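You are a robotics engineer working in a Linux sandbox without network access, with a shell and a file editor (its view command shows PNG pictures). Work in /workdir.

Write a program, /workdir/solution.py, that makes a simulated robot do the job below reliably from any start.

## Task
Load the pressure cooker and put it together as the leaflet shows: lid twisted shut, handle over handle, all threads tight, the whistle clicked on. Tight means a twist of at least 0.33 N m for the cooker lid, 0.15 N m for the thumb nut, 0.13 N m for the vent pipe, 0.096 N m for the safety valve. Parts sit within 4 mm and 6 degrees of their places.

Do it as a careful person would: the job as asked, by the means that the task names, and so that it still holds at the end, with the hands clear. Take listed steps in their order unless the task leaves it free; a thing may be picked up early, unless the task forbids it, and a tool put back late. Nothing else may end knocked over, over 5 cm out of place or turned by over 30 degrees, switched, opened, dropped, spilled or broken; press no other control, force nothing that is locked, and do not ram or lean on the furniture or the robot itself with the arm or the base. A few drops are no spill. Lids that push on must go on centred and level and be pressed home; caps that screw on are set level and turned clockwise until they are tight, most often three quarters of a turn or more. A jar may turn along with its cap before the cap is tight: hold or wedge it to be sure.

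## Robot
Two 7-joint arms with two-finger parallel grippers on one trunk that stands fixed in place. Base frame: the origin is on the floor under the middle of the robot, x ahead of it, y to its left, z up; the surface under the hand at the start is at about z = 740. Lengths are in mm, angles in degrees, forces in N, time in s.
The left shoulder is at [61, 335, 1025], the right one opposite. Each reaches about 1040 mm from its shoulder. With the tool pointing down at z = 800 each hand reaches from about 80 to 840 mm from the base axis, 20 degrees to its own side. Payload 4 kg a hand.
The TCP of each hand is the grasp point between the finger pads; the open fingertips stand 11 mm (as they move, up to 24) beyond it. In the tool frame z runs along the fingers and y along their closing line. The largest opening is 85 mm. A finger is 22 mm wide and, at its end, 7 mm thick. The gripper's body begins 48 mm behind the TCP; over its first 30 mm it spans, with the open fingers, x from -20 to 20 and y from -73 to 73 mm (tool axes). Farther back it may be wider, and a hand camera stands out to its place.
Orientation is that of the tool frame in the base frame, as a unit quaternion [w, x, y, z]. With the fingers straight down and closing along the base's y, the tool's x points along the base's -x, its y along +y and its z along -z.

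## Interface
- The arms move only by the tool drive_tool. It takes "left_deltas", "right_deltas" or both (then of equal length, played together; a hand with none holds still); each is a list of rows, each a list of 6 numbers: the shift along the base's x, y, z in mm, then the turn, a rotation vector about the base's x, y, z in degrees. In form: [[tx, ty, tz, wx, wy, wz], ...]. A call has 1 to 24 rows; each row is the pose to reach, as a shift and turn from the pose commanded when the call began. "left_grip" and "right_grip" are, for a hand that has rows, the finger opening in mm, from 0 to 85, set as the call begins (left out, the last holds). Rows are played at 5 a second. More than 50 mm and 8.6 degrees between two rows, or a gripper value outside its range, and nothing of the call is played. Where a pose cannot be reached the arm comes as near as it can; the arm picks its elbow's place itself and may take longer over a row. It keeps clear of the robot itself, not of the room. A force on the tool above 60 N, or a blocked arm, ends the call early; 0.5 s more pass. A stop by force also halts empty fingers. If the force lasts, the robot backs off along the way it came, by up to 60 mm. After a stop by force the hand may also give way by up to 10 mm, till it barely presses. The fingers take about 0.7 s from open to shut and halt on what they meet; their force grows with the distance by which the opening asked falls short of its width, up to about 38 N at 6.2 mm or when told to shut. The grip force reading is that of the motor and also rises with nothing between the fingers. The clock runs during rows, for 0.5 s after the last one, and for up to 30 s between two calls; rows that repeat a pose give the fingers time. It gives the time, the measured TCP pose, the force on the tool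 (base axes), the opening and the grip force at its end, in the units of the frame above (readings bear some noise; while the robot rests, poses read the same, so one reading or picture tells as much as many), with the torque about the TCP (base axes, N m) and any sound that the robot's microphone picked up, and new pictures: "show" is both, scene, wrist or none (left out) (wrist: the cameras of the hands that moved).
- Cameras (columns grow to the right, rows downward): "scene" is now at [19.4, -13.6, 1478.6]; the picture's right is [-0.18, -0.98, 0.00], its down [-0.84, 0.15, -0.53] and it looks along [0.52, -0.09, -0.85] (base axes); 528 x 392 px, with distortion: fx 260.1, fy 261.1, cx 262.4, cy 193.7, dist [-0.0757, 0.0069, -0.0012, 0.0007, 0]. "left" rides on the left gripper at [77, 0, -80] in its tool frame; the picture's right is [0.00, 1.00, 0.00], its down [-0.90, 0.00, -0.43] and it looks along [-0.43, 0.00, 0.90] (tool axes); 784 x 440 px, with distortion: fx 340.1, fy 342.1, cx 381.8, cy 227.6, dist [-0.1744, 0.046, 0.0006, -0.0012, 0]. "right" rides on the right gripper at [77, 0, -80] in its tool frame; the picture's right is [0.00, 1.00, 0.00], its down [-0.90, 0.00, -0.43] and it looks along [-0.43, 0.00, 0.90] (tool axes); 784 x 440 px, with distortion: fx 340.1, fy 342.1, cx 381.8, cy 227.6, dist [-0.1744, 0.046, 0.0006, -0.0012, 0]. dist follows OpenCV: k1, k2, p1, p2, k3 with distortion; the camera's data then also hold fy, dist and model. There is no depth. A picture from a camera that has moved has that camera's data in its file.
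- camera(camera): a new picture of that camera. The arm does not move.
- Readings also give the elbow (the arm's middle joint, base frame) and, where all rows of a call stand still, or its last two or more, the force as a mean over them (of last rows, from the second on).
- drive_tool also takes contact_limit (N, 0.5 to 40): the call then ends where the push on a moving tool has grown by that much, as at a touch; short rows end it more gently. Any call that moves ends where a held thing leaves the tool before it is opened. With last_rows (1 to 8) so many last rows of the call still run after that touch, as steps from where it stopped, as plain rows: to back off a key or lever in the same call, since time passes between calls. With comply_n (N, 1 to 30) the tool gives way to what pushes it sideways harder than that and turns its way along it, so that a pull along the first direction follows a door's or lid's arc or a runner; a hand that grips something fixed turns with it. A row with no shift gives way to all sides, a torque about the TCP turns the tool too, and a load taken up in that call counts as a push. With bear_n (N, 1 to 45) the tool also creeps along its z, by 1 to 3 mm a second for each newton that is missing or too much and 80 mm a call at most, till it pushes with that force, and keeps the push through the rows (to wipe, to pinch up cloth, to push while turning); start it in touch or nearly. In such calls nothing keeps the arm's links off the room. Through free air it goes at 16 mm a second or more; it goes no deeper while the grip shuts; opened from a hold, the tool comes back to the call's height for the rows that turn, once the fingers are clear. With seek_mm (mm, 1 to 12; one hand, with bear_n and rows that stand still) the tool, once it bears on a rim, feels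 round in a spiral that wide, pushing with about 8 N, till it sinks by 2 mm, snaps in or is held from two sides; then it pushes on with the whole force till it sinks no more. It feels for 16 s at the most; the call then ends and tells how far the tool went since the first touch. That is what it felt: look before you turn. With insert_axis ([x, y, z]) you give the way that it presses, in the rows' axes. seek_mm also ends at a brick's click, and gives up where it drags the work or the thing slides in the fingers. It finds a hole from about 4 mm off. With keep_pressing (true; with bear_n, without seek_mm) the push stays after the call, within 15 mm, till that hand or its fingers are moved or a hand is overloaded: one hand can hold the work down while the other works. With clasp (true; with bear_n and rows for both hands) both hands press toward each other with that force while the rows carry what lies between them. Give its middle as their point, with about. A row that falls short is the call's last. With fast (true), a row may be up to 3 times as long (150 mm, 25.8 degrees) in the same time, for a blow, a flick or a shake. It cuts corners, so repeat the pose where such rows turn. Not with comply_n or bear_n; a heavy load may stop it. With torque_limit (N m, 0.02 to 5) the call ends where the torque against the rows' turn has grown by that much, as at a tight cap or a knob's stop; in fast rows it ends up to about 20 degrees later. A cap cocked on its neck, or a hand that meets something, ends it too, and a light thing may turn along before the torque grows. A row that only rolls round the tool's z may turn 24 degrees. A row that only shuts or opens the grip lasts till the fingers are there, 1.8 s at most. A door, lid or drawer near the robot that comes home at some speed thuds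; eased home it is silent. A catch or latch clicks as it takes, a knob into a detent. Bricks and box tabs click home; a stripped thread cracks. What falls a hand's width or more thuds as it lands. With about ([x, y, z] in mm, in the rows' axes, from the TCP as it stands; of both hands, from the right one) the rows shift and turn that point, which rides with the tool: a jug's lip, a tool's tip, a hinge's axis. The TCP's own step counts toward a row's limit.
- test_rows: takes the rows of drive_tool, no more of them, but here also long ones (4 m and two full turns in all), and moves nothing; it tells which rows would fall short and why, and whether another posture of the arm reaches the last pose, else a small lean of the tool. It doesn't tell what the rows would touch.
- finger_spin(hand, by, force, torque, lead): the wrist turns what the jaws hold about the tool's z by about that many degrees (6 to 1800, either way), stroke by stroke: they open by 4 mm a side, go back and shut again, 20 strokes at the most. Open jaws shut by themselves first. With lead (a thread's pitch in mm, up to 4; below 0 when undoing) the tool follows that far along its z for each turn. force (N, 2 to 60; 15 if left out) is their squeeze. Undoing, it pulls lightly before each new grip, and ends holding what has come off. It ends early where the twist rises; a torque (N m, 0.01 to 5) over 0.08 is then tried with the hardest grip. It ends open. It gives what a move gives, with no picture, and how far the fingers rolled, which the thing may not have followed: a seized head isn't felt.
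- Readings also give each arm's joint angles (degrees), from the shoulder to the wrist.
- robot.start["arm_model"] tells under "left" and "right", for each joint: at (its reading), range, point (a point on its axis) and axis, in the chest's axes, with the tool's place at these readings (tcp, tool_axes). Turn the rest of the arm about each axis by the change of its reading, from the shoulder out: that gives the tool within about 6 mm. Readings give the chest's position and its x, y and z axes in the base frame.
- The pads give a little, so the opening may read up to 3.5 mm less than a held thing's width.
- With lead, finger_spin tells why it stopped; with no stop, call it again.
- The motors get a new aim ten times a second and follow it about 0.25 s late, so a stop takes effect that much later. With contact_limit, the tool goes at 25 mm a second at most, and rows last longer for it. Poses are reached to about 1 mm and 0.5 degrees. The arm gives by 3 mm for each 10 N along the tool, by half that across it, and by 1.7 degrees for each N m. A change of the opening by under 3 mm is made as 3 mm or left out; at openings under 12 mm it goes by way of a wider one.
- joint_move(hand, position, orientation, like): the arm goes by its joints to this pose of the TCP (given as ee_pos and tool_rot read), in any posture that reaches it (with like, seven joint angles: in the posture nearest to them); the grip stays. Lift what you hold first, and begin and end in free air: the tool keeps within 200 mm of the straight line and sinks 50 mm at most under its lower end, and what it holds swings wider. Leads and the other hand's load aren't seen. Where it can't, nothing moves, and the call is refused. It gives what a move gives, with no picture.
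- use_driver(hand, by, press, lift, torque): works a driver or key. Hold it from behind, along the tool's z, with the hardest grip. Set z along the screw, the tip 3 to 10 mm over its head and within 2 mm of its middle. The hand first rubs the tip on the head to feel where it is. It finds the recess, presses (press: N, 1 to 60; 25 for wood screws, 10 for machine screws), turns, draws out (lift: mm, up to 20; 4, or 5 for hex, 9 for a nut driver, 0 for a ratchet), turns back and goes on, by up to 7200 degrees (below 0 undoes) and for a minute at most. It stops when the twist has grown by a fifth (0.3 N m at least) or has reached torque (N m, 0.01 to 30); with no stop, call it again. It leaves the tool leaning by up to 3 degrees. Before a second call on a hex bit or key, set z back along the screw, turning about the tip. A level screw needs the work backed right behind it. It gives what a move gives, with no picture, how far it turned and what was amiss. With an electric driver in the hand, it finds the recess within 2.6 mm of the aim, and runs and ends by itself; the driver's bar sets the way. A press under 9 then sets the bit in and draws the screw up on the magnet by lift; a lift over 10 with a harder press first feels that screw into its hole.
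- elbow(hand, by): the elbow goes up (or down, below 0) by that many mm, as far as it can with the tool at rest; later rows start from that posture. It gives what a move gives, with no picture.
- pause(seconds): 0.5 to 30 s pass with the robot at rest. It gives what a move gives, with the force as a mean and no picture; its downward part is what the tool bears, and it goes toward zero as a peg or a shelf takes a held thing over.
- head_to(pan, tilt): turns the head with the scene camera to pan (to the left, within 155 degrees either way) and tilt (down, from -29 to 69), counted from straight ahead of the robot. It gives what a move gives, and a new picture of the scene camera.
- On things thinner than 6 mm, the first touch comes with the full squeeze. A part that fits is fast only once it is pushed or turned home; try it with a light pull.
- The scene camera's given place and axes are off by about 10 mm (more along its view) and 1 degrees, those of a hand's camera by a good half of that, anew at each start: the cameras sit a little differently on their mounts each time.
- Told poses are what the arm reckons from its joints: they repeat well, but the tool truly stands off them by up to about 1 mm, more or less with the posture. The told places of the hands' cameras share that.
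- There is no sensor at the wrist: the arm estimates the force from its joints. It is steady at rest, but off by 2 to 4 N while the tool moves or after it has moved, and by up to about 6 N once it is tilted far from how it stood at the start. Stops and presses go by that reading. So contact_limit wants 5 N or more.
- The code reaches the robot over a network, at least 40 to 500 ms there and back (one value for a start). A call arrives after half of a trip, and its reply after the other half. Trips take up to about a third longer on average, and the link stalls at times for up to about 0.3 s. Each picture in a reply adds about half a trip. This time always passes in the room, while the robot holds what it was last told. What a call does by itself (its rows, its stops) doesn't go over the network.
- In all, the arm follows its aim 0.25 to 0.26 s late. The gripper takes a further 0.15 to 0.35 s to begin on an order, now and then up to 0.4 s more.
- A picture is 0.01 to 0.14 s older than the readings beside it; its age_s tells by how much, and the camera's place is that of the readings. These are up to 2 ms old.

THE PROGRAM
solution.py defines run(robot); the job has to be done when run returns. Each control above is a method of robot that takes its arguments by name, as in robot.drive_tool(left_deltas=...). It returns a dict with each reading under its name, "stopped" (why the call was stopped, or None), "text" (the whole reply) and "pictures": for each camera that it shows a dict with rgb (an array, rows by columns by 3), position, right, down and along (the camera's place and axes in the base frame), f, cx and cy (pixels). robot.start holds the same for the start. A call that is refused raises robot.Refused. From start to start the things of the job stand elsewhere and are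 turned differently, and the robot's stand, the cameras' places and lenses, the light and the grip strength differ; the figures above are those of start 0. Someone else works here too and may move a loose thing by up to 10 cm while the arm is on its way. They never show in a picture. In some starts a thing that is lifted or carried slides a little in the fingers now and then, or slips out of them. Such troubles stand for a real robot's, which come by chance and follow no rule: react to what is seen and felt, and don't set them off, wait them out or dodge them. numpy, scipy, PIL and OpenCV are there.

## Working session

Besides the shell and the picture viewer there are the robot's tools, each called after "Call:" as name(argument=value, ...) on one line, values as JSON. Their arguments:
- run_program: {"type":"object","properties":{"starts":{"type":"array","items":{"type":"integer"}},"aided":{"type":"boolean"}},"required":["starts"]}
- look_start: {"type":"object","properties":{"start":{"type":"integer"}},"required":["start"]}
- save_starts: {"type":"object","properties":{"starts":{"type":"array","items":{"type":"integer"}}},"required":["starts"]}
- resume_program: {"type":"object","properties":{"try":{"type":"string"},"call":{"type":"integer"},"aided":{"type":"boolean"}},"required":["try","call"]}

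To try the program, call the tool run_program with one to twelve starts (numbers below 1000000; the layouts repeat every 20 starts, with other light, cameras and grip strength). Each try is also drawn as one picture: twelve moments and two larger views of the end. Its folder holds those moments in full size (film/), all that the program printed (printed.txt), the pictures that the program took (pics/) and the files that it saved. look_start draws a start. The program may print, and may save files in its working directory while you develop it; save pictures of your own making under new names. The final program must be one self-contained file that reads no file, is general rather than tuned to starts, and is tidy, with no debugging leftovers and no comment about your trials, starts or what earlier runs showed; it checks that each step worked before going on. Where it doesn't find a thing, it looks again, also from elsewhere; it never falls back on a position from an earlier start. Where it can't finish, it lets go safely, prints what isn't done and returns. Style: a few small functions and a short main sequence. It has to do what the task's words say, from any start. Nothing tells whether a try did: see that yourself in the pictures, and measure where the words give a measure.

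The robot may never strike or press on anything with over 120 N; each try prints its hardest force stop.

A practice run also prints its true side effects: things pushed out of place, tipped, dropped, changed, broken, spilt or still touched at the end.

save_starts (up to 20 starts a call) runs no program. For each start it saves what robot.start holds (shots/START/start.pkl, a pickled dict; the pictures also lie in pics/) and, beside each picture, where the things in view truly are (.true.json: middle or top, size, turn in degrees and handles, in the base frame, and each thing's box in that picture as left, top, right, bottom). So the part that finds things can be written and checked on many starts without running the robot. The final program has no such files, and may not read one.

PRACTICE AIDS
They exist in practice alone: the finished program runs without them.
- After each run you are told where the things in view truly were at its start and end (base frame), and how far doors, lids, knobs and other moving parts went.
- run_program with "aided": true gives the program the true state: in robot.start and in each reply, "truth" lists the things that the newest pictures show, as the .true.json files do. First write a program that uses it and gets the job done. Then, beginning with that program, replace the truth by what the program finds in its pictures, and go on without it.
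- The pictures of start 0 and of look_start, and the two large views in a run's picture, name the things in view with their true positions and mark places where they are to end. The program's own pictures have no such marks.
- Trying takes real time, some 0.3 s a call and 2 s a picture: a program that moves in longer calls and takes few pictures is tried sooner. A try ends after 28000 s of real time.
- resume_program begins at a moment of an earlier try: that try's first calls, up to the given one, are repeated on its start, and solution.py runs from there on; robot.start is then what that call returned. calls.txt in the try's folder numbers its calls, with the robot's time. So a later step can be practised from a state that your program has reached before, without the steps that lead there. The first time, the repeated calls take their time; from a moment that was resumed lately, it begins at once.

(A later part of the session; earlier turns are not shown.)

```bash
cd /workdir/dev; ls; cat p7_job.py; cat /tmp/rel.py
```

```text
arm0.py
b.sh
ba.py
ba2.py
bak026
bak029
bak034
bak041
bak042
bak043
bak049
bak056
bak058
bak060
bak068
base.py
body_lid.py
body_w.py
c1.py
c2.py
cal1013.pkl
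d0.py
d1.py
d2.py
dbg.py
dev.txt
dig.sh
dims.py
e1.py
e10.py
e11.py
e12.py
e13.py
e2.py
e3.py
e4.py
e5.py
e6.py
e7.py
e8.py
e9.py
final.py
final_060.py
final_068.py
h.py
lay.py
lay2.py
lg.sh
lint.py
m1.py
m2.py
m3.py
m4.py
m5.py
m6.py
m_left0.pkl
m_left12.pkl
m_left18.pkl
m_left19.pkl
m_left6.pkl
m_left7.pkl
m_right0.pkl
m_right12.pkl
m_right18.pkl
m_right19.pkl
m_right6.pkl
m_right7.pkl
mk.sh
mkprac.py
mont.py
mount_left0.pkl
mount_left18.pkl
mount_left19.pkl
mount_left6.pkl
mount_left7.pkl
mount_right0.pkl
mount_right19.pkl
mount_right6.pkl
o1.py
o2.py
off.py
p1_geo.py
p2_old.py
p2_shapes.py
p3_old.py
p3_vis.py
p4_cal.py
p5_arm.py
p6_find.py
p7_job.py
prac.py
prac_depth.py
prac_load.py
prac_off.py
prac_off2.py
prac_stop.py
prac_tight.py
s1.py
s2.py
sub.py
sum.sh
t1.py
t2.py
t3.py
t4.py
t5.py
t6.py
u1.py
u2.py
u3.py
u4.py
u5.py
u6.py
u7.py
u8.py
v0.py
white.pkl
x1.py
x2.py
x3.py
y1.py
y2.py
y3.py
y4.py
y5.py
y6.py
y7.py
y8.py
y9.py
z1.py
z10.py
z11.py
z12.py
z13.py
z14.py
z15.py
z16.py
z17.py
z2.py
z3.py
z4.py
z5.py
z6.py
z7.py
z8.py
z9.py


# ---------------------------------------------------------------- the steps

def track(views, pot):
    T, met = refine(views, pot.shape, pot.pose, (5, 5, .02, .02, .02, 1), reaches=(10, 5, 3, 2))
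    if met < .4:
        raise Trouble('the pot is not where it was')
    pot.pose = T


def carry(arm, seat, facing=None):
    """The hand's pose that has the held part at seat; a round part is turned so that the hand has this yaw."""
    return (seat if facing is None else level(seat, facing=facing + yaw(arm.held))) @ inv(arm.held)


def align(arm, place, *shifts):
    """Looks at the pot from each shift of the hand's pose place(), fixing both it and the held part."""
    views = []
    for shift in shifts:
        goal = place()
        views.append(arm.look(arm.within_reach(pose(*level(goal)[:3, :3] @ shift) @ goal)))
        track(views, arm.pot)


def inspect(arm, part, seat, limit=5):
    """Checks that the part sits at seat on the pot, and gives where it does; limit bounds its rise and its slant."""
    pot, spread = arm.pot, part.shape.loose if 20 < part.shape.size < 88 else FLAT
    for aside in (0, -.6, .6):
        view = close_look(arm, pot, aside)
        track([view], pot)
        best, score = view.search(part.shape, pot.pose @ seat, 22 if part.shape in ON_POT else 6)
        T, met = max((refine([view], part.shape, start, spread) for start in (best, pot.pose @ seat)), key=lambda fit: fit[1])
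        found, seen = inv(pot.pose) @ T, met > .4 and (score > .45 or part.shape.size > 20)
        if seen and apart(found, seat) < 4 and -6 < (found - seat)[2, 3] < limit and norm(lean(found)) < limit:
            return found
    part.pose = T if seen else None
    raise Trouble(f'the {part.name} does not sit right')


def draw_over(arm, trivet):
    """Draws the trivet to the middle of the pot, with the shut fingertips on the inside of its ring."""
    def fingertips(out, up=0):
        return middle @ pose(-out, 0, 16 + up, ry=12) @ pose(11, 0, FINGERTIP)

    middle = level(arm.pot.pose, facing=heading((trivet.pose - arm.pot.pose)[:2, 3]))
    start = 45 - apart(trivet.pose, middle)
    arm.travel(arm.within_reach(fingertips(start, 140)), grip=0)
    arm.go(fingertips(start, 15), fingertips(start), step=10, contact_limit=6)
    arm.move(fingertips(52.5), step=2, contact_limit=8)
    arm.move(fingertips(45), arm.within_reach(fingertips(45, 140)), step=25)


def take_out(arm, pan):
    """Lifts a pan out of the pot again, leaning in at the side that has more room."""
    def at_rim(angle, back=0):
        return pose(*rim, rz=facing) @ pose(rx=side * angle) @ pose(0, -side * 1.5, 13 + back)

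    facing, tilt = arm.easy_yaw(pan.pose), 24 if pan.shape is DAL else 12
    side = np.sign((inv(level(pan.pose, facing=facing)) @ arm.pot.pose)[1, 3])
    rim = apply(pan.pose @ pose(rz=facing - yaw(pan.pose)), [0, side * 53.5, 42])
    arm.travel(level(arm.pot.pose, 930, facing), grip=14)
    arm.go(at_rim(tilt, 30), step=15, swing=4, contact_limit=8)
    arm.move(at_rim(tilt), step=5, contact_limit=8)
    arm.grip(0)
    arm.part, arm.held, pan.pose = pan, pose(0, -side * 53.5, -55), pan.home
    arm.go(pose(z=28) @ at_rim(.6 * tilt), carry(arm, level(arm.pot.pose, 890), facing), step=10, swing=3)
    arm.look()


def check_load(arm, pan):
    """Checks a pan that lies in the pot; one that does not sit right is drawn over or taken out for another try."""
    try:
        found = inspect(arm, pan, pose(z=ON_POT[pan.shape]), 4 if pan.shape is TRIVET or pan.troubles > 3 else 2.8)
        arm.pot.stack = pose(*.7 * found[:2, 3])
    except Trouble:
        if pan.pose is not None:
            (draw_over if pan.shape is TRIVET else take_out)(arm, pan)
        raise


def load(arm, pan, tilt, short, slide):
    """Lowers a pan into the pot, leaning the hand so that its body clears the wall.

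    The low edge of its foot dips in short of its place, and slides over before it is set down.
    """
    def seat():
        return level(pot.pose @ pot.stack, TABLE + ON_POT[pan.shape], facing)

    def leaning(angle):
        return seat() @ pose(0, 51) @ pose(rx=-angle) @ pose(0, -51)

    pot, facing = arm.pot, arm.easy_yaw(arm.pot.pose)
    align(arm, lambda: carry(arm, level(seat(), 880), facing), (40, 30, 30), (0, 0, 0))
    if arm.held[2, 3] + pan.grips[0][2, 3] < -8 or norm(lean(arm.held)) > 6:
        raise Trouble(f'the {pan.name} has slid in the fingers')
    hand, inward = inv(arm.held @ pose(rz=-yaw(arm.held))), seat()[:2, 1]
    above = pose(*-short * inward, 8) @ leaning(tilt) @ hand
    arm.go(level(seat(), 900 - hand[2, 3]) @ hand, step=20, contact_limit=8)
    arm.go(above, step=10, swing=3, contact_limit=8)
    arm.settle(above)
    arm.go(pose(z=-4.5) @ arm.aim, pose(*slide * inward, -5) @ arm.aim, step=1.5)
    arm.lower(6, force=5)
    arm.grip(13)
    if pan.shape is DAL:
        for k in (.33, .67, 1):
            rim = apply(leaning(tilt * (1 - k)), [0, -56, 42])
            arm.move(pose(*rim, rz=facing) @ pose(rx=-tilt - k * 12) @ pose(0, 6, 16), step=4, swing=2, contact_limit=8)
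    arm.move(arm.aim @ pose(z=30), step=15)
    arm.move(level(seat(), 960), step=30)
    check_load(arm, pan)


def lay(arm, part):
    """Lays the cover or the gasket down level."""
    def place(z=880):
        return carry(arm, level(pot.pose @ offset, z), facing)

    pot, facing, height = arm.pot, arm.easy_yaw(arm.pot.pose), ON_POT[part.shape]
    offset = pot.stack if part.shape is COVER else np.eye(4)
    align(arm, place, (35, 30 + arm.held[1, 3] / 2, 35))
    arm.look(place())
    arm.settle(place(TABLE + height + 10))
    arm.lower(14, force=5)
    arm.grip(part.width + 10)
    arm.rise(80)
    if part.shape is GASKET:
        pot.shape = SEALED_POT
    inspect(arm, part, pose(z=height))


def set_lid(arm, lid):
    """Sets the lid on, turned back from the pot's handle so that its lugs pass the flange."""
    pot, seat = arm.pot, pose(z=.8, rz=LID_OPEN) @ LID_SEAT
    view = arm.look(pose(z=25) @ carry(arm, pot.pose @ seat))
    T, met = refine([view], HANDLE_END, pot.pose, (5, 5, .02, .02, .02, .02))
    log('  handle check', (T - pot.pose)[:3, 3], met)
    if met < .4 or apart(T, pot.pose) > 4:
        raise Trouble('the pot is not where it was')
    arm.settle(pose(z=17) @ carry(arm, pot.pose @ seat))
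    arm.lower(22, step=2.5)
    if (arm.pose @ arm.held - pot.pose @ seat)[2, 3] > 3:
        raise Trouble('the lid does not go down')
    arm.grip(lid.opening)
    arm.rise(50)
    pot.pose, pot.shape = pot.pose @ pose(rz=LID_OPEN), SHUT_POT


def pot_heading(arm):
    """Finds the lid, and gives the heading of the pot's own handle under it."""
    views = [locate(arm, arm.pot), close_look(arm, arm.pot, .6)]
    T = arm.pot.pose @ pose(rz=best_turn(views, HANDLE_END, arm.pot.pose, range(-55, 21)))
    return yaw(refine(views, HANDLE_END, T, (.02, .02, .02, .02, .02, 3))[0])


def take_lid(arm, grip):
    goal = arm.pot.pose @ LID_SEAT @ grip
    arm.travel(pose(z=40) @ goal, grip=43)
    arm.go(goal, step=5, contact_limit=8)
    arm.grip(0)


def turn_lid(arm, angle):
    """Turns the lid clockwise by its bracket, bearing down on it."""
    pot, grip = arm.pot, pose(79, 0, 44, rz=180)
    take_lid(arm, grip)
    arm.drive([pot.pose @ pose(rz=-a) @ LID_SEAT @ grip for a in np.r_[0, 0, np.linspace(0, angle, 16)]], bear_n=22)
    pot.pose = level(arm.pose @ inv(grip), TABLE)
    log('  torque', arm.robot.last[arm.name + '_torque'][2] + np.cross((arm.pose - pot.pose)[:3, 3], arm.force)[2] / 1000)
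    arm.grip(43)
    arm.rise(60)


def reseat_lid(arm, lid):
    take_lid(arm, pose(z=1) @ lid.grips[0])
    arm.rise(12)
    arm.lower(17)
    arm.grip(43)
    arm.rise(50)


def shut_lid(arm, lid):
    """Twists until the pot turns along; pressed onto the table, it takes well over the lid's tight twist to do so.

    A lid that runs past the pot's handle has caught late: it is turned back and seated anew.
    """
    after = pot_heading(arm)
    for _ in range(5):
        before = after
        turn_lid(arm, max(0, wrap(yaw(arm.pot.pose) - before)) + 6)
        after = pot_heading(arm)
        offset = wrap(yaw(arm.pot.pose) - after)
        log('shut', before, after, yaw(arm.pot.pose), [(t['name'], t['yaw']) for t in arm.robot.truth if 'cooker' in t['name']])
        if offset < -3.5:
            turn_lid(arm, offset - LID_OPEN)
            reseat_lid(arm, lid)
            after = pot_heading(arm)
        elif offset < 4 and wrap(before - after) > 2.5:
            return
    raise Failure('the lid is not shut tight')


MISSES = [(0, 0), *((s * x, s * y) for x, y in ((.9, 0), (.5, .8), (-.5, .8), (1.8, 0), (1.4, .9), (-1.4, .9), (0, 1.7), (2.6, 0))
                    for s in (1, -1))]


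def slip_on(arm, seat, top, depth):
    """Lowers the held part onto a stud whose top stands so high over seat, and feels round until it sinks by depth.

    The camera cannot tell whether a small part has slid up or down in the fingers, so that is felt on the stud first.
    """
    def place():
        return carry(arm, pot.pose @ seat, None if arm.part.shape is HANDLE else yaw(pot.pose) + side_on(arm, pot.pose))

    def touch(x, y):
        arm.settle(pose(z=top + 4.5) @ place() @ pose(x, y))
        arm.lower(top + 7.5, step=1.5)
        log('  slip', (x, y), 'gap %.1f' % (arm.pose - place())[2, 3], arm.force, (inv(place()) @ arm.pose)[:3, 3])
        return (arm.pose - place())[2, 3]

    pot, slid = arm.pot, 0
    if arm.part.shape is HANDLE:
        align(arm, place, (apply(inv(place()) @ pot.pose, [70, 0, 0])[0] + 35, 55, 70))
        arm.look(pose(z=top + 6) @ place())
    else:
        align(arm, place, (0, 0, top + 30), (0, 0, top + 5))
        slid = touch(0, 4.5) - top
        arm.rise(3)
    if abs(slid) > 1.3:
        arm.held, slid = pose(z=-slid) @ arm.held, 0
        arm.look()
    for miss in MISSES:
        if touch(*miss) < top + slid - depth:
            return
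        arm.rise(3)
    raise Trouble(f'the {arm.part.name} does not go onto its stud')


def mount_handle(arm, handle):
    """Sets the handle on its studs; if it lies too aslant in the hand for that, it is first laid flat at the free place."""
    def strain(place):
        hand = place @ inv(arm.held)
        return abs(wrap(yaw(hand) - arm.easy_yaw(hand))) + 20 * max(0, arm.overreach(hand) + 5)

    if norm(lean(arm.held)) > 2.5 and arm.overreach(pose(z=28) @ carry(arm, arm.pot.pose @ HANDLE_SEAT)) > -3:
        put_down(arm, min((level(arm.free, TRAY, a) @ pose(-12) for a in range(0, 360, 20)), key=strain))
        fetch(arm, handle)
    slip_on(arm, HANDLE_SEAT, 23, 18)
    arm.grip(42)
    arm.rise(50)
    arm.pot.shape = HANDLED_POT
    inspect(arm, handle, HANDLE_SEAT)


def drop_washer(arm, washer, seat):
    slip_on(arm, seat, 13.3, 3)
    arm.grip(33)
    arm.rise(40)
    inspect(arm, washer, seat)


def screw(arm, part, seat, torque):
    """Runs the part down its thread with a light grip, then tightens it with a hard one; if it binds early, it is undone.

    After each spin the hand is set level with the part again, as fingertips that rub on something would feign a tight
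    thread. For the same reason the part has to stand the twist a second time, gripped higher up.
    """
    def spin(by, force, torque):
        reply = arm.read(arm.robot.finger_spin(hand=arm.name, by=by, force=force, torque=torque, lead=PITCH if by > 0 else -PITCH))
        log('  spin', by, force, torque, reply['fingers rolled'], (reply['stopped'] or '')[-30:], fmt(arm.pose), arm.joints[[2, 6]])
        if 'nothing' in (reply['stopped'] or ''):
            raise Trouble(f'the {part.name} has come off')
        turns.append(float(reply['fingers rolled']) / 360)
        if by > 0:
            arm.move(level(arm.pose, max(low, high - PITCH * sum(turns))))
        return 'torque' in (reply['stopped'] or '')

    def tighten():
        if not spin(12, 60, torque):
            return False
        arm.rise(2)
        return spin(12, 60, torque)

    top, depth, thread = (10.3, 2.1, 4.7) if part.shape is NUT else (10.2, 3.5, 2.2)
    slip_on(arm, seat, top, depth)
    high, low = (T[2, 3] + part.grips[0][2, 3] + .8 for T in (arm.pose @ arm.held, arm.pot.pose @ seat))
    arm.part, turns = None, []
    tight = any(spin(1800, 10, .06) and any(tighten() for _ in range(3)) for _ in range(8))
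    log('  screwed', tight, 'turns %.1f' % sum(turns))
    if not tight or sum(turns) < thread:
        for _ in range(4):
            spin(-1800, 30, 1)
            if arm.width < part.width + 3:
                arm.part = part
                raise Trouble(f'the {part.name} did not run down its thread')
        raise Failure(f'the {part.name} is stuck on its thread')
    arm.grip(38)
    arm.park()


def press(arm, force):
    """Pushes down step by step until a snap is heard or the force is reached."""
    for _ in range(force // 2):
        if 'snap' not in arm.heard and arm.force[2] < force:
            arm.move(pose(z=-2) @ arm.aim)
            log('  press', fmt(arm.pose), arm.force)


def click_on(arm, whistle):
    """Pushes the whistle on; if that takes more than the grip bears, it is pressed home under the shut fingertips."""
    seat = LID_SEAT @ pose(z=57.3)
    arm.heard = ''
    slip_on(arm, seat, 17.8, 8)
    press(arm, 16)
    arm.grip(38)
    arm.rise(40)
    if 'snap' not in arm.heard:
        arm.grip(0)
        arm.lower(40)
        press(arm, 48)
        arm.rise(40)
    inspect(arm, whistle, seat)
    if 'snap' not in arm.heard:
        raise Failure('the whistle has not clicked')


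def withdraw(arm):
    """Backs off, and puts back what the hand still holds."""
    arm.rise(40)
    if arm.part:
        put_down(arm, arm.part.pose)


def find_pot(arm, part):
    """Finds the pot anew; a lid that has fallen onto it is first taken back."""
    if part.shape is LID and part.pose is not None and part.pose[2, 3] > TRAY + 50:
        fetch(arm, part)
        put_down(arm, part.home)
    locate(arm, arm.pot)


def fit(arm, part, step, *details):
    """Picks the part and does its step. After trouble it tries anew, if need be with the other arm."""
    while part.troubles < 8:
        try:
            arm.other.park()
            if part.troubles:
                withdraw(arm)
                arm.park()
            if part.troubles or step is set_lid:
                find_pot(arm, part)
            if step is load and part.pose is not None and apart(part.pose, arm.pot.pose) < 90:
                check_load(arm, part)
            else:
                if part.troubles and part.under:
                    check_load(arm, part.under)
                fetch(arm, part)
                step(arm, part, *details)
            arm.things.remove(part)
            return
        except Trouble as trouble:
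            print(trouble)
            part.troubles += 1
            part.looks = [part.upright, *FALLEN[part.upright]] if part.upright in FALLEN else []
            arm = arm.other if isinstance(trouble, Elsewhere) else arm
    raise Failure(f'the {part.name} could not be put in place')


CALIBRATION = (-100, 320, 0, 0), (-90, 210, .35, -15), (-30, 200, -.3, 10), (30, 300, 0, -20), (90, 210, .3, 0), (100, 320, -.4, 10)


def get_bearings(arm):
    """Finds the pot with the head's camera and calibrates the hand's camera on it."""
    for tilt in (55, 48, 62):
        view = View(arm.robot.head_to(pan=0, tilt=tilt)['pictures']['scene'], np.eye(4))
        T = view.search(POT, pose(500, 0, TABLE), 300)[0]
        top = T @ pose(z=125)
        views = [arm.look(arm.vantage(top, distance, arm.easy_yaw(top) + arm.side * turn, aside, pitch), grip=85)
                 for turn, distance, aside, pitch in CALIBRATION]
        mount, T, met = calibrate(views, T)
        if met > .4:
            arm.mount, arm.tint, arm.pot.pose = mount, steel_tint(views, T), level(T, TABLE)
            return
        arm.park()
    raise Trouble('the pot is not to be seen')


def bring_near(left, right):
    """Drags the empty pot by its rim until each hand can reach its places over the lid."""
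    pot = left.pot
    for _ in range(4):
        goal = pot.pose
        for arm, place in 2 * ((left, pose(116, -12, 225)), (right, pose(z=255))):
            goal = arm.within_reach(goal @ place) @ inv(place)
        if apart(goal, pot.pose) < 8:
            return
        way = heading((inv(pot.pose) @ goal)[:3, 3])
        pot.grips = [pose(rz=way) @ pose(81, 0, 141.5, rz=a) for a in (-90, 90)]
        try:
            pick(left, pot)
            left.move(pose(*(goal - pot.pose)[:2, 3]) @ left.aim, step=6)
            pot.pose = level(left.pose @ left.held, TABLE)
        except Trouble as trouble:
            print(trouble)
        left.grip(pot.opening)
        left.rise(50)
        locate(left, pot)
    raise Trouble('the pot is out of reach')


def run(robot):
    pot = Part('pot', POT, 30, 12, [], TABLE)
    pot.stack = np.eye(4)
    trivet = Part('trivet', TRIVET, 20, 3.6, around(90, -53.5, 30, 45))
    dal = Part('dal pan', DAL, 20, 4.3, around(15, -53.5, 54), under=trivet)
    rice = Part('rice pan', RICE, 20, 4.3, around(15, -53.5, 54))
    cover = Part('cover', COVER, 40, 21.6, around(15, 0, 36))
    gasket = Part('gasket', GASKET, 24, 8.8, around(90, -82.6, 24, 45), 752)
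    lid = Part('lid', LID, 44, 29, [pose(z=52, rz=225)])
    handle = Part('handle', HANDLE, 45, 28.1, [pose(12, 0, 25.5, rz=a) for a in (0, 180)], 752)
    nuts = [Part('thumb nut', NUT, 38, 24, around(15, 0, 26.3)) for _ in range(2)]
    washers = [Part('washer', WASHER, 38, 23.8, around(180, 0, 19, 90), 752) for _ in range(2)]
    valve = Part('safety valve', VALVE, 36, 21, around(60, 0, 26.3))
    vent = Part('vent pipe', VENT, 36, 21, around(60, 0, 26.3))
    whistle = Part('whistle', WHISTLE, 38, 26, around(15, 0, 31))
    lefts, rights = [cover, lid, *washers, *nuts, valve, handle], [dal, gasket, rice, trivet, whistle, vent]
    things = lefts + rights
    left, right = Arm(robot, 'left', pot, things), Arm(robot, 'right', pot, things)
    left.other, right.other = right, left
    try:
        left.park()
        right.park()
        get_bearings(left)
        find_tray(left, lefts)
        bring_near(left, right)
        left.park()
        get_bearings(right)
        find_tray(right, rights)
        fit(right, trivet, load, 22, 2.5, 2.2)
        fit(right, dal, load, 14, 2.5, 3.6)
        fit(right, rice, load, 2, .9, 0)
        fit(left, cover, lay)
        fit(right, gasket, lay)
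        fit(left, lid, set_lid)
        shut_lid(left, lid)
        left.free, right.free = level(lid.home, TRAY, 110), level(trivet.home, TRAY, -110)
        fit(left, handle, mount_handle)
        fit(left, nuts[0], screw, LID_SEAT @ pose(54, 0, 43), .22)
        fit(left, nuts[1], screw, LID_SEAT @ pose(104, 0, 43), .22)
        fit(left, washers[0], drop_washer, LID_SEAT @ pose(0, 0, 39))
        fit(left, washers[1], drop_washer, LID_SEAT @ pose(*BOSS, 28.5))
        fit(left, valve, screw, LID_SEAT @ pose(*BOSS, 31.5), .14)
        fit(right, vent, screw, LID_SEAT @ pose(0, 0, 42), .19)
        fit(right, whistle, click_on)
    except (Failure, robot.Refused) as failure:
        print(f'Stopped, as {failure}. Not done:', ', '.join(thing.name for thing in things))
    for arm in left, right:
        for leave in withdraw, Arm.park:
            with suppress(Failure, robot.Refused):
                leave(arm)
import sys, glob, pickle, re
for d in sorted(sum((glob.glob('/workdir/runs/%s' % a) for a in sys.argv[1:]), [])):
    marks = {}
    for l in open(d + '/dev.txt'):
        m = re.match(r'== (\S+).* #(\d+)', l)
        if m: marks[int(m[2])] = m[1][:3]
    out, last = [], None
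    ev = sorted([(n, 0, s) for n, s in marks.items()] + [(int(f[-8:-4]), -1, f) for f in glob.glob(d + '/v*.pkl')])
    on = False
    for n, k, s in ev:
        if k == 0:
            on = on or s == 'han'
            if on: out.append('|' + s)
            continue
        t = {t['name']: t for t in pickle.load(open(s, 'rb'))['truth']}
        if 'pressure cooker' in t and 'cooker lid' in t and t['cooker lid']['centre'][2] > 870 and on:
            c = (int(t['pressure cooker']['yaw']), int(t['cooker lid']['yaw'] - t['pressure cooker']['yaw']))
            if c != last: out.append('%d%+d' % c)
            last = c
    T = [l.split()[1][:5] for l in open(d + '/dev.txt') if l.startswith('  torque')]
    S = ['%.1f' % (float(l.split()[3]) - float(l.split()[2])) for l in open(d + '/dev.txt') if l.startswith('shut')]
    print(d[-12:], T, S, ' '.join(out))
```

```bash
cd /workdir/dev; cat p5_arm.py; cat prac_tight.py; cat b.sh; cat d2.py; python3 /tmp/rel.py '072_*'
```

```text
# ---------------------------------------------------------------- moving

def clash(hand, opening, points):
    """How deep the hand reaches into things that stand up to these points; below zero, it is clear of them."""
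    x, y, z = apply(inv(hand), points).T
    boxes = (-11, 11, opening / 2 + 8, -FINGERTIP), (-19, 19, opening / 2 + 27, 15), (-40, 40, 75, 45), (-100, 65, 45, 75)
    return max(np.min([x - x0, x1 - x, half - abs(y), z - low], 0).max() for x0, x1, half, low in boxes)


class Arm:
    def __init__(self, robot, name, pot, things):
        self.robot, self.name, self.pot, self.things = robot, name, pot, things
        self.side = 1 if name == 'left' else -1
        self.shoulder = np.array([61., 335. * self.side, 1025.])
        self.mount, self.tint, self.heard = np.eye(4), 1., ''
        self.other = self.tray = self.free = self.part = self.held = None
        self.read(robot.start)

    def read(self, reply):
        def get(key):
            return np.array(reply[f'{self.name}_{key}'], float)

        self.pose = pose(*get('ee_pos'))
        self.pose[:3, :3] = Rotation.from_quat(np.roll(get('tool_rot'), -1)).as_matrix() @ FLIP
        self.aim, self.width, self.joints = self.pose, float(get('gripper_width')), get('joint angles')
        self.force = get('contact_force')
        self.heard += ' '.join(line for line in reply['text'].split('\n') if line.startswith('heard'))
        return reply

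    def bearing(self, T):
        return heading(T[:3, 3] - self.shoulder)

    def easy_yaw(self, T):
        """The yaw at T that puts the wrist in the middle of its range."""
        return self.bearing(T) + 180

    def overreach(self, T):
        return norm(apply(T, [0, 0, WRIST]) - self.shoulder) - REACH

    def within_reach(self, T):
        back = pose(rz=self.bearing(T))[:3, 0] * -3
        for _ in range(100):
            if self.overreach(T) < -4:
                break
            T = pose(*back) @ T
        return T

    def drive(self, path, grip=None, **options):
        """Plays one row for each pose; tells whether they were played to their end."""
        aim = self.aim
        options[self.name + '_deltas'] = [[*(T - aim)[:3, 3].tolist(), *rotvec(T[:3, :3] @ aim[:3, :3].T).tolist()] for T in path]
        if grip is not None:
            options[self.name + '_grip'] = float(grip)
        reply = self.read(self.robot.drive_tool(**options))
        whole = not reply['stopped'] and 'short by' not in reply['text']
        if whole and norm((path[-1] - self.pose)[:3, 3]) < 4:
            self.aim = path[-1]
        if self.part and (self.width < self.part.width - 3 or 'left the tool' in reply['text']):
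            part, self.part = self.part, None
            if part.shape in ON_POT and apart(self.pose @ self.held, self.pot.pose) < 90:
                part.pose = level(self.pose @ self.held, TABLE + ON_POT[part.shape])
            raise Trouble(f'the {part.name} slipped from the fingers')
        return whole

    def move(self, *goals, step=45., swing=8., rest=0, **options):
        """Goes in straight lines through the goals, turning the way that the wrist allows."""
        path, start, roll = [], self.aim, self.joints[6]
        for goal in goals:
            spin = wrap(yaw(goal) - yaw(start))
            roll -= self.side * (spin - wrap(self.bearing(goal) - self.bearing(start)))
            if abs(roll) > 190:
                spin, roll = spin + 360 * self.side * np.sign(roll), wrap(roll)
            way, tilt = (goal - start)[:3, 3], lean(goal) - lean(start)
            rows = int(np.ceil(max(1, norm(way) / step, np.hypot(spin, norm(tilt)) / swing)))
            path += [pose(*start[:3, 3] + t * way, *lean(start) + t * tilt) @ pose(rz=yaw(start) + t * spin)
                     for t in np.arange(1, rows + 1) / rows]
            start = goal
        path += [start] * rest
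        return all(self.drive(path[i:i + 24], **options) for i in range(0, len(path), 24))

    def go(self, *goals, **options):
        if not self.move(*goals, **options):
            raise Trouble(f'the {self.name} arm did not get where it was sent')

    def fouls(self, T, opening=85, margin=8):
        """Whether the hand would come too near the pot at T."""
        return self.pot.pose is not None and clash(T, opening, apply(self.pot.pose, self.pot.shape.edges[:, :3])) > -margin

    def travel(self, goal, **options):
        """Goes up, across and down; over everything if the way is long or leads past the pot."""
        def raised(T):
            return self.within_reach(pose(z=max(0, height - T[2, 3])) @ T)

        height, way = min(TRAVEL, max(self.aim[2, 3], goal[2, 3])), apart(self.aim, goal)
        if way > 150 or (way > 20 and not self.part and any(self.fouls(level(T, height), margin=25) for T in (self.aim, goal))):
            height = TRAVEL
        stops = [raised(T) for T in (self.aim, goal) if T[2, 3] < height - 1]
        self.go(*stops, goal, step=30 if self.part else 45, rest=1, **options)

    def settle(self, goal):
        """Goes to the goal and takes out what the arm falls short by."""
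        self.travel(goal)
        for _ in range(2):
            if norm((goal - self.pose)[:3, 3]) > .25:
                self.go(pose(*(goal - self.pose)[:3, 3]) @ self.aim)

    def rise(self, by, **options):
        return self.move(self.within_reach(pose(z=by) @ self.aim), step=25, **options)

    def lower(self, by, force=6, step=2.):
        """Goes down until it touches, by so much at most."""
        return not self.move(pose(z=-by) @ self.aim, step=step, contact_limit=force)

    def grip(self, opening):
        if opening:
            self.part = None
        self.move(self.aim, grip=opening)
        return self.width

    def park(self):
        """Goes out of the way, and back to an easy posture."""
        goal = pose(400, 400 * self.side, 1080, rz=120 * self.side)
        if apart(self.aim, goal) < 3 and abs((self.aim - goal)[2, 3]) < 3:
            return
        if self.aim[2, 3] < TRAVEL:
            self.move(self.within_reach(level(self.aim, TRAVEL)), step=25)
        if self.joints[6] < 0 or abs(self.joints[2]) > 45 or not self.move(goal):
            turn = np.roll(Rotation.from_matrix(goal[:3, :3] @ FLIP).as_quat(), 1)
            with suppress(self.robot.Refused):
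                self.read(self.robot.joint_move(hand=self.name, position=goal[:3, 3].tolist(), orientation=turn.tolist(),
                                                like=[-10, 12, 0, 85, 0, 85, 50]))
            self.move(goal)

    def vantage(self, target, distance, facing=None, aside=0., pitch=0.):
        """A pose from which the camera has the target well in view."""
        facing = self.easy_yaw(target) if facing is None else facing
        out = pose(rz=self.bearing(target))[:3, 1]
        sight = np.array([.3, aside, -.95])
        back = pose(rz=facing) @ pose(ry=-pitch) @ pose(*-distance * sight / norm(sight) - CAMERA)
        for away in range(0, 41, 4):
            T = pose(*target[:3, 3], *-away * out) @ back
            if self.overreach(T) < -8:
                break
        return self.within_reach(T)

    def look(self, place=None, **options):
        """Takes a picture, from place if one is given, and measures anew how a held part lies in the hand."""
        if place is not None:
            self.travel(place, **options)
        view = View(self.robot.camera(camera=self.name)['pictures'][self.name], self.mount, self.tint)
        view.hide_fingers(self.pose, self.width)
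        if self.part:
            self.held = refit(view, self.part.shape.in_hand, self.pose, self.held)
            view.hide_shape(self.part.shape, self.pose @ self.held, 5)
        return view

_screw, _park, _pick2 = screw, Arm.park, pick
NEED = {'thumb nut': .15, 'safety valve': .096, 'vent pipe': .13}
CUR = {}
def state(arm, part):
    G['r'].camera(camera=arm.name)
    ts = [t for t in G['r'].truth if t['name'] == TN.get(part.name, part.name)]
    t = ts and min(ts, key=lambda t: norm(np.array(t['centre'][:2]) - arm.pose[:2, 3]))
    p = [t['yaw'] for t in G['r'].truth if t['name'] in ('cooker lid', 'lid handle')]
    return (t['yaw'], t['centre'][2], t['tilt'], p) if t else (0, 0, 0, p)
def screw(arm, part, *a):
    CUR['part'] = part
    try: _screw(arm, part, *a)
    finally: CUR.clear()
def park(self):
    part = CUR.pop('part', None)
    if part:
        self.rise(3.5); a = state(self, part)
        r = self.read(self.robot.finger_spin(hand=self.name, by=40, force=60, torque=NEED[part.name] * 1.15, lead=PITCH))
        self.grip(38); b = state(self, part)
        log('  VERIFY', part.name, 'rolled', r['fingers rolled'], 'torque' in (r['stopped'] or ''), 'moved', wrap(b[0] - a[0]), a, b)
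    _park(self)
Arm.park = park
def pick(arm, part):
    shift = 0
    if part.shape is NUT and INJECT:
        G['k'] = G.get('k', 0) + 1
        shift = (-3.3, 3, -3.3, 0)[(G['k'] + int(np.asarray(arm.robot.start['pictures']['scene']['rgb']).sum())) % 4]
    grips = part.grips; part.grips = [pose(z=shift) @ g for g in grips]
    try: _pick2(arm, part)
    finally: part.grips = grips
    if shift: log('  inject slide', shift); arm.held = pose(z=shift) @ arm.held
INJECT = True
#!/bin/bash
cd /workdir/dev; ./mk.sh p1_geo.py p2_shapes.py p3_vis.py p4_cal.py p5_arm.py p6_find.py p7_job.py d0.py d2.py "$@"; cd /tmp; python3 -c "exec(open('/workdir/solution.py').read())"; python3 -m pyflakes /workdir/solution.py 2>/dev/null | grep -v redefinition | head

TN = {'pot': 'pressure cooker', 'trivet': 'ring trivet', 'cover': 'pan cover', 'lid': 'cooker lid', 'handle': 'lid handle', 'washer': 'fibre washer', 'whistle': 'whistle weight'}
_versus = versus
def versus(robot, name, T, period=0): return _versus(robot, TN.get(name, name), T, period)
G = {}
def wrapf(name, after):
    f = globals()[name]
    def g(*a, **k):
        try: r = f(*a, **k)
        except Trouble as e:
            log(f'  !{name} #{G["r"].n}:', e); raise
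        after(r, *a, **k); return r
    globals()[name] = g
def vs(part):
    if part.pose is None: return None
    if part.shape in (SHUT_POT, HANDLED_POT): return versus(G['r'], 'lid', part.pose @ LID_SEAT, 360)
    return versus(G['r'], part.name, part.pose, part.shape.period)
def mets(views, part): return ' '.join('%.2f' % v.met(part.shape, part.pose) for v in views)
wrapf('measure', lambda r, arm, views, part: log('  measure', [v.n for v in views], vs(part), 'met', mets(views, part)))
wrapf('track', lambda r, views, base: log('  track', [v.n for v in views], vs(base), 'met', mets(views, base)))
wrapf('locate', lambda r, arm, part: part is arm.pot and log('  locate', r.n, vs(part), 'met', mets([r], part)))
wrapf('inspect', lambda r, arm, part, seat, *a, **k: log('  inspect', fmt(inv(seat) @ r), '|', versus(G['r'], part.name, arm.pot.pose @ r, part.shape.period)))
wrapf('get_bearings', lambda r, arm: log('cal', arm.name, arm.mount[:3, 3], rotvec(arm.mount[:3, :3]).round(2).tolist(), vs(arm.pot)))
wrapf('pick', lambda r, arm, part: log('  picked #%d' % G['r'].n, 'w', arm.width, 'held', fmt(arm.held), 'yaw %.0f j7 %.0f' % (yaw(arm.pose), arm.joints[6])))
_fit = fit
def fit(arm, part, *a):
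    log(f'== {part.name} #{G["r"].n} t{G["r"].clock:.0f}'); _fit(arm, part, *a)
_spot = spot
def spot(arm, view, part, near, radius):
    T = _spot(arm, view, part, near, radius)
    if T is None or 20 < radius < 300: log('  spot', view.n, part.name, radius, None if T is None else versus(G['r'], part.name, T))
    return T
_lower = Arm.lower
def lower(self, *a, **k):
    r = _lower(self, *a, **k); log('  lower #%d' % G['r'].n, r, fmt(self.pose if self.held is None else self.pose @ self.held), self.force); return r
Arm.lower = lower
_run = run
def run(robot):
    G['r'] = Spy(robot); _run(G['r']); log('clock', G['r'].clock)
def lie(part): return ('up', 'side', 'upended')[len(part.shape.tips)]
def tilt_of(part):
    ts = [t for t in G['r'].truth if t['name'] == TN.get(part.name, part.name)]
    t = ts and min(ts, key=lambda t: norm(np.array(t['centre'][:2]) - part.pose[:2, 3]))
    return t and (t['tilt'], t['centre'])
wrapf('locate', lambda r, arm, part: part.looks and log('  lies', r.n, part.name, lie(part), fmt(part.pose), tilt_of(part)))
wrapf('quarter_turn', lambda r, arm, waist: log('  quarter', waist, arm.joints))
072_start361 ['1.138'] ['0.8'] |han -96+1 |thu |thu |was -96+0 |was |saf |ven -97+1 |whi -97+4
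072_start362 ['1.209'] ['0.6'] |han -82+1 |thu |thu |was |was |saf |ven -82+0 |whi -82+2
072_start363 ['0.718'] ['0.5'] |han -97+0 |thu |thu |was |was |saf |ven |whi -97+2
072_start365 ['-0.16', '0.573'] ['35.5', '0.4'] |han -96+1 |thu |thu |was -96+0 |was |saf |ven |whi
072_start370 ['0.930'] ['0.2'] |han -92+0 |thu |thu |was |was |saf |ven |whi -92+1 -93+5
072_start372 ['0.861'] ['0.1'] |han -77+0 |thu |thu |was -78+1 |was |saf |ven |whi -78+3
072_start375 ['0.760'] ['1.1'] |han -87+2 |thu |thu |was -87+1 |was |saf |ven |whi -87+3
072_start378 ['0.948'] ['-0.1'] |han -83+1 |thu |thu -83+0 |was |was |saf |ven |whi -83+2
```

```bash
cd /workdir/dev; sed -n '/== vent/,$p' ../runs/072_start370/dev.txt | cut -c1-200; cat lg.sh; cat d0.py
```

```text
== vent pipe #457 t1369
  measure [459, 461] [696.3 -310.2 744.0] y-5.1 t0.0 err [1.3 0.8 0. ] -0.1 met 0.75 0.76
  picked #466 w 20.0 held [0.0 -0.0 -26.7] y-180.0 t0.0 yaw 175 j7 -3
  #469 held [0.1 0.0 -26.7] y-180.0 t0.0 | [572.5 98.0 938.6] y88.4 t0.6 err [-0.5  1.   0.6] 0.4
  track [469] [572.2 99.7 856.7] y-2.0 t0.0 err [ 0.2  1.1 -0.3] 0.0 met 0.81
  #471 held [-0.8 -0.0 -26.7] y-179.9 t0.0 | [572.9 100.6 914.3] y88.4 t0.6 err [-0.1  2.6  1.3] 0.4
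  track [469, 471] [572.2 99.7 856.7] y-2.0 t0.0 err [ 0.2  1.  -0.3] 0.0 met 0.81 0.76
  lower #475 True [576.9 99.8 910.0] y88.4 t0.6 [-0.5 -0.1  1.6]
  slip (0, 4.5) gap 11.3 [-0.5 -0.1  1.6] [-0.1  4.8 11.3]
  lower #480 True [572.2 100.4 903.6] y87.9 t0.2 [-2.2  2.   0.8]
  slip (0, 0) gap 4.9 [-2.2  2.   0.8] [-0.8  0.   4.9]
  spin 1800 10 0.06 930.0  [572.2 99.3 927.5] y57.9 t0.6 [  20.6 -155.4]
  spin 1800 10 0.06 119.0 t rose to the torque asked for [572.1 99.4 926.9] y153.5 t0.3 [  5.4 -64.8]
  spin 12 60 0.19 1.0 t rose to the torque asked for [571.8 99.2 928.2] y148.7 t0.4 [  6.1 -69.3]
  spin 12 60 0.19 1.0 t rose to the torque asked for [572.0 99.4 928.8] y147.3 t0.2 [  6.5 -70.7]
  screwed True turns 2.9
  VERIFY vent pipe rolled 2.0 True moved -2.0 (-3.0, 915.0, 0, [-91.0, -91.0]) (-5.0, 915.0, 0, [-91.0, -91.0])
== whistle #498 t1558
  measure [500, 502] [621.3 -303.3 744.0] y0.0 t0.0 err [1.3 0.7 0. ] met 0.83 0.89
  picked #507 w 26.8 held [-0.0 0.0 -30.5] y-180.0 t0.0 yaw -180 j7 -6
  #509 drive_tool: stopped in row 4 (right hand): the held thing left the tool; 
  locate 515 [572.4 99.4 856.7] y-1.0 t0.0 err [ 0.4  1.1 -0.3] 0.0 met 0.84
  spot 517 whistle 15 None
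  spot 517 whistle 140 [641.0 -299.4 744.0] y13.6 t0.0 err [-9.  -1.4  3.5] tt90
  spot 519 whistle 140 [641.0 -300.3 744.0] y12.9 t0.0 err [-9.  -2.3  3.5] tt90
  lies 521 whistle side [641.2 -299.4 744.0] y14.1 t0.0 (90, [650.0, -298.0, 757.0])
  measure [521, 523] [641.0 -299.3 744.0] y14.5 t0.0 err [-9.  -1.3  3.5] 0.5 tt90 met 0.65 0.49
  picked #528 w 24.7 held [-0.0 0.0 -25.7] y-180.0 t0.0 yaw -165 j7 4
  lower #540 True [504.2 -98.9 752.8] y70.2 t66.4 [-2.6  0.6 -1.7]
  lower #545 True [505.8 -107.9 760.9] y70.2 t17.8 [-4.1  0.2 -7.4]
  quarter 13 [ 15.8  51.6 -34.7  76.1  36.2  76.2  13.6]
  lies 549 whistle up [514.2 -103.3 744.0] y0.0 t0.0 (0, [513.0, -105.0, 761.0])
  measure [549, 551] [514.1 -103.3 744.0] y0.0 t0.0 err [1.1 1.7 0. ] met 0.92 0.94
  picked #556 w 25.2 held [-0.0 0.0 -31.1] y150.0 t0.0 yaw -150 j7 -20
  #559 held [1.5 0.1 -31.1] y150.0 t0.0 | [567.4 96.7 960.2] y59.4 t0.4 err [-0.6  0.7  0.2]
  track [559] [574.9 104.5 856.7] y0.2 t0.0 err [-0.1  1.1 -0.3] -1.8 met 0.67
  #561 held [2.0 0.2 -31.1] y150.3 t0.0 | [571.8 104.7 934.4] y60.7 t0.5 err [-0.2  0.7 -0.6]
  track [559, 561] [574.9 104.4 856.7] y1.8 t0.0 err [-0.1  1.1 -0.3] -0.2 met 0.80 0.77
  lower #565 True [578.5 104.5 931.9] y62.1 t0.2 [-2.1 -0.9  1.1]
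  slip (0, 4.5) gap 17.9 [-2.1 -0.9  1.1] [-0.1  3.6 17.9]
  lower #570 True [575.1 104.1 915.2] y62.5 t0.3 [-2.2 -0.5  2.8]
  slip (0, 0) gap 1.2 [-2.2 -0.5  2.8] [0.2 0.2 1.2]
  press [574.8 106.5 946.2] y-87.7 t0.4 [-2.4 -0.6  5.1]
  press [574.9 106.6 946.2] y-87.7 t0.3 [-2.8 -1.2  7.4]
  press [575.0 106.6 946.1] y-87.7 t0.3 [-3.2 -1.7  9.9]
  press [575.1 106.6 946.1] y-87.7 t0.4 [-3.7 -2.2 12.4]
  press [575.0 106.6 946.0] y-87.7 t0.4 [-3.3 -1.8 14.1]
  press [575.1 106.6 946.0] y-87.7 t0.4 [-3.5 -2.1 15.7]
  #577 drive_tool: heard: snap
  press [574.6 106.0 945.4] y-87.7 t0.6 [-3.9 -1.8 17.6]
  track [581] [575.2 104.6 856.7] y1.9 t0.0 err [ 0.2  1.2 -0.3] -0.1 met 0.87
  inspect [-0.1 0.1 0.0] y0.0 t0.0 | [575.1 104.7 914.0] y1.9 t0.0 err [ 0.1  0.7 -0. ]
clock 1707.2
#!/bin/bash
# lg.sh run from to hand
python3 - "$@" <<'P'
import sys,re
run,a,b,h=sys.argv[1],int(sys.argv[2]),int(sys.argv[3]),sys.argv[4]
for blk in re.split(r'^(?=#\d+ )',open(f'/workdir/runs/{run}/log.txt').read(),flags=re.M)[1:]:
    n=int(blk.split()[0][1:])
    if a<=n<=b:
        L=blk.split('\n'); g=lambda k:next((l.split(': ',1)[1] for l in L if l.startswith(f'{h}_{k}')),'')
        ex=[l[:110] for l in L[1:] if l and not l.startswith(('clock','left','right','chest','head','taken'))]
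        print(L[0].replace(h+'_','').replace("'",'').replace('drive_tool ','')[:130],'|',g('ee_pos'),'F',g('contact_force'),'T',g('torque'),'w',g('gripper_width'),*ex)
P

import pickle
np.set_printoptions(precision=1, suppress=True, linewidth=200)
STD = ('clock', 'left_', 'right_', 'chest', 'head', 'left joints', 'right joints', 'taken', 'fingers rolled', 'strokes')
LOG = open('dev.txt', 'w')
def log(*a):
    print(*a, file=LOG, flush=True)
class Spy:
    def __init__(s, robot):
        s._r, s.start, s.Refused, s.n, s.truth, s.clock = robot, robot.start, robot.Refused, 0, [], 0
        s.log = open('log.txt', 'w')
    def __getattr__(s, name):
        def f(**kw):
            try: r = getattr(s._r, name)(**kw)
            except s.Refused as e:
                log('  REFUSED', name, e); raise
            s.n += 1; s.last = r; s.clock = r.get('clock', s.clock)
            if r.get('pictures'): s.truth = r.get('truth') or []
            s.log.write(f'#{s.n} {name} { {k: (np.round(v[-1], 1).tolist(), len(v)) if "deltas" in k else v for k, v in kw.items()} }\n{r["text"]}\n'); s.log.flush()
            extra = [l for l in r['text'].split('\n') if l and not l.startswith(STD) and not ('changed by as much' in l and 'hand on' not in l)]
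            if extra and not ("contact" in extra[0] or "push" in extra[0] or name == "finger_spin"): log(f'  #{s.n} {name}:', ' | '.join(extra).replace('the commanded pose now lies on the row\'s line, as far along as the tool got', '').replace('the commanded pose is now the measured one', '')[:200])
            return r
        return f
def tpose(t):
    n = t['name']; z = t['foot_top_z'][0]
    if t['tilt'] and n not in ('pressure cooker', 'cooker lid'): z = t['centre'][2] - t['size'][2] / 2 + .5
    return pose(*t['centre'][:2], z, rz=t['yaw'] + 90) @ pose({'pressure cooker': -53.5, 'cooker lid': -18, 'lid handle': -12}.get(n, 0))
def fmt(T):
    return '[%.1f %.1f %.1f] y%.1f t%.1f' % (*T[:3, 3], yaw(T), norm(lean(T)))
def versus(robot, name, T, period=0):
    ts = [t for t in robot.truth if t['name'] == name]
    if not ts: return fmt(T)
    t = min(ts, key=lambda t: norm((tpose(t) - T)[:3, 3])); P = tpose(t)
    return fmt(T) + ' err %s' % (T - P)[:3, 3] + (' %.1f' % wrap(yaw(T) - yaw(P), period) if period else '') + (' tt%d' % t['tilt'] if t['tilt'] else '')
_look = Arm.look
def look(self, place=None, **options):
    before = self.held
    view = _look(self, place, **options)
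    view.n = self.robot.n
    lens = {k: v for k, v in view.lens.items() if k != 'rgb'}
    part = self.part and self.part.name
    pickle.dump(dict(lens=lens, png=cv2.imencode('.png', view.lens['rgb'])[1], hand=self.pose, width=self.width, mount=self.mount, tint=self.tint, arm=self.name,
                     part=part, before=before, held=self.held, truth=self.robot.truth), open('v%04d.pkl' % view.n, 'wb'))
    if part: log(f'  #{view.n} held', fmt(self.held), '|', versus(self.robot, part, self.pose @ self.held, self.part.shape.period))
    return view
Arm.look = look
```

```bash
cd /workdir; python3 /tmp/rel.py '056_*' '057_*' | cut -c1-200; ls runs | tail -30
```

```text
056_start216 ['0.830'] ['0.7'] |han -110+1 |thu |thu |was |was |saf |ven |whi
056_start245 ['0.981'] ['0.3'] |han -96+0 |thu -96+1 |thu |was -96+0 |was |saf |ven |whi -96+1
056_start250 ['0.922'] ['-0.3'] |han -90+0 |thu |thu |was |was |saf |ven |whi
056_start253 ['1.174'] ['0.7'] |han -105+1 |thu |thu |was -106+1 |was |saf |ven -105+1 |whi -105+0
056_start264 ['1.109'] ['0.7'] |han -107+0 |thu |thu -108+1 |was |was |saf |ven |whi
056_start268 [] [] 
056_start273 ['0.807'] ['0.9'] |han -105+1 |thu |thu -106+1 |was |was |saf |ven |whi
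056_start281 [] [] 
056_start286 ['0.839'] ['0.9'] |han -103+1 |thu |thu |was -103+3 |was |saf |ven |whi -103+1
056_start301 ['0.722'] ['0.9'] |han -96+1 |thu |thu |was -97+2 |was |saf |ven -96+1 |whi
056_start317 ['0.878'] ['0.1'] |han -103+0 |thu |thu |was -104+1 |was |saf |ven |whi -104+0
056_start333 ['0.898'] ['0.7'] |han -105+1 |thu |thu |was |was |saf |ven -105+2 |whi
057_start268 ['0.772'] ['0.7'] |han -110+0 |was |saf
066_start345
066_start347
066_start354
067_start342
067_start347
067_start349
067_start356
068_start7014
068_start7113
068_start7211
068_start7300
068_start7402
068_start7504
068_start7607
068_start7709
068_start7815
068_start7916
068_start8018
068_start8119
069_start7402
070_start7402
071_start7815
072_start361
072_start362
072_start363
072_start365
072_start370
072_start372
072_start375
072_start378
```

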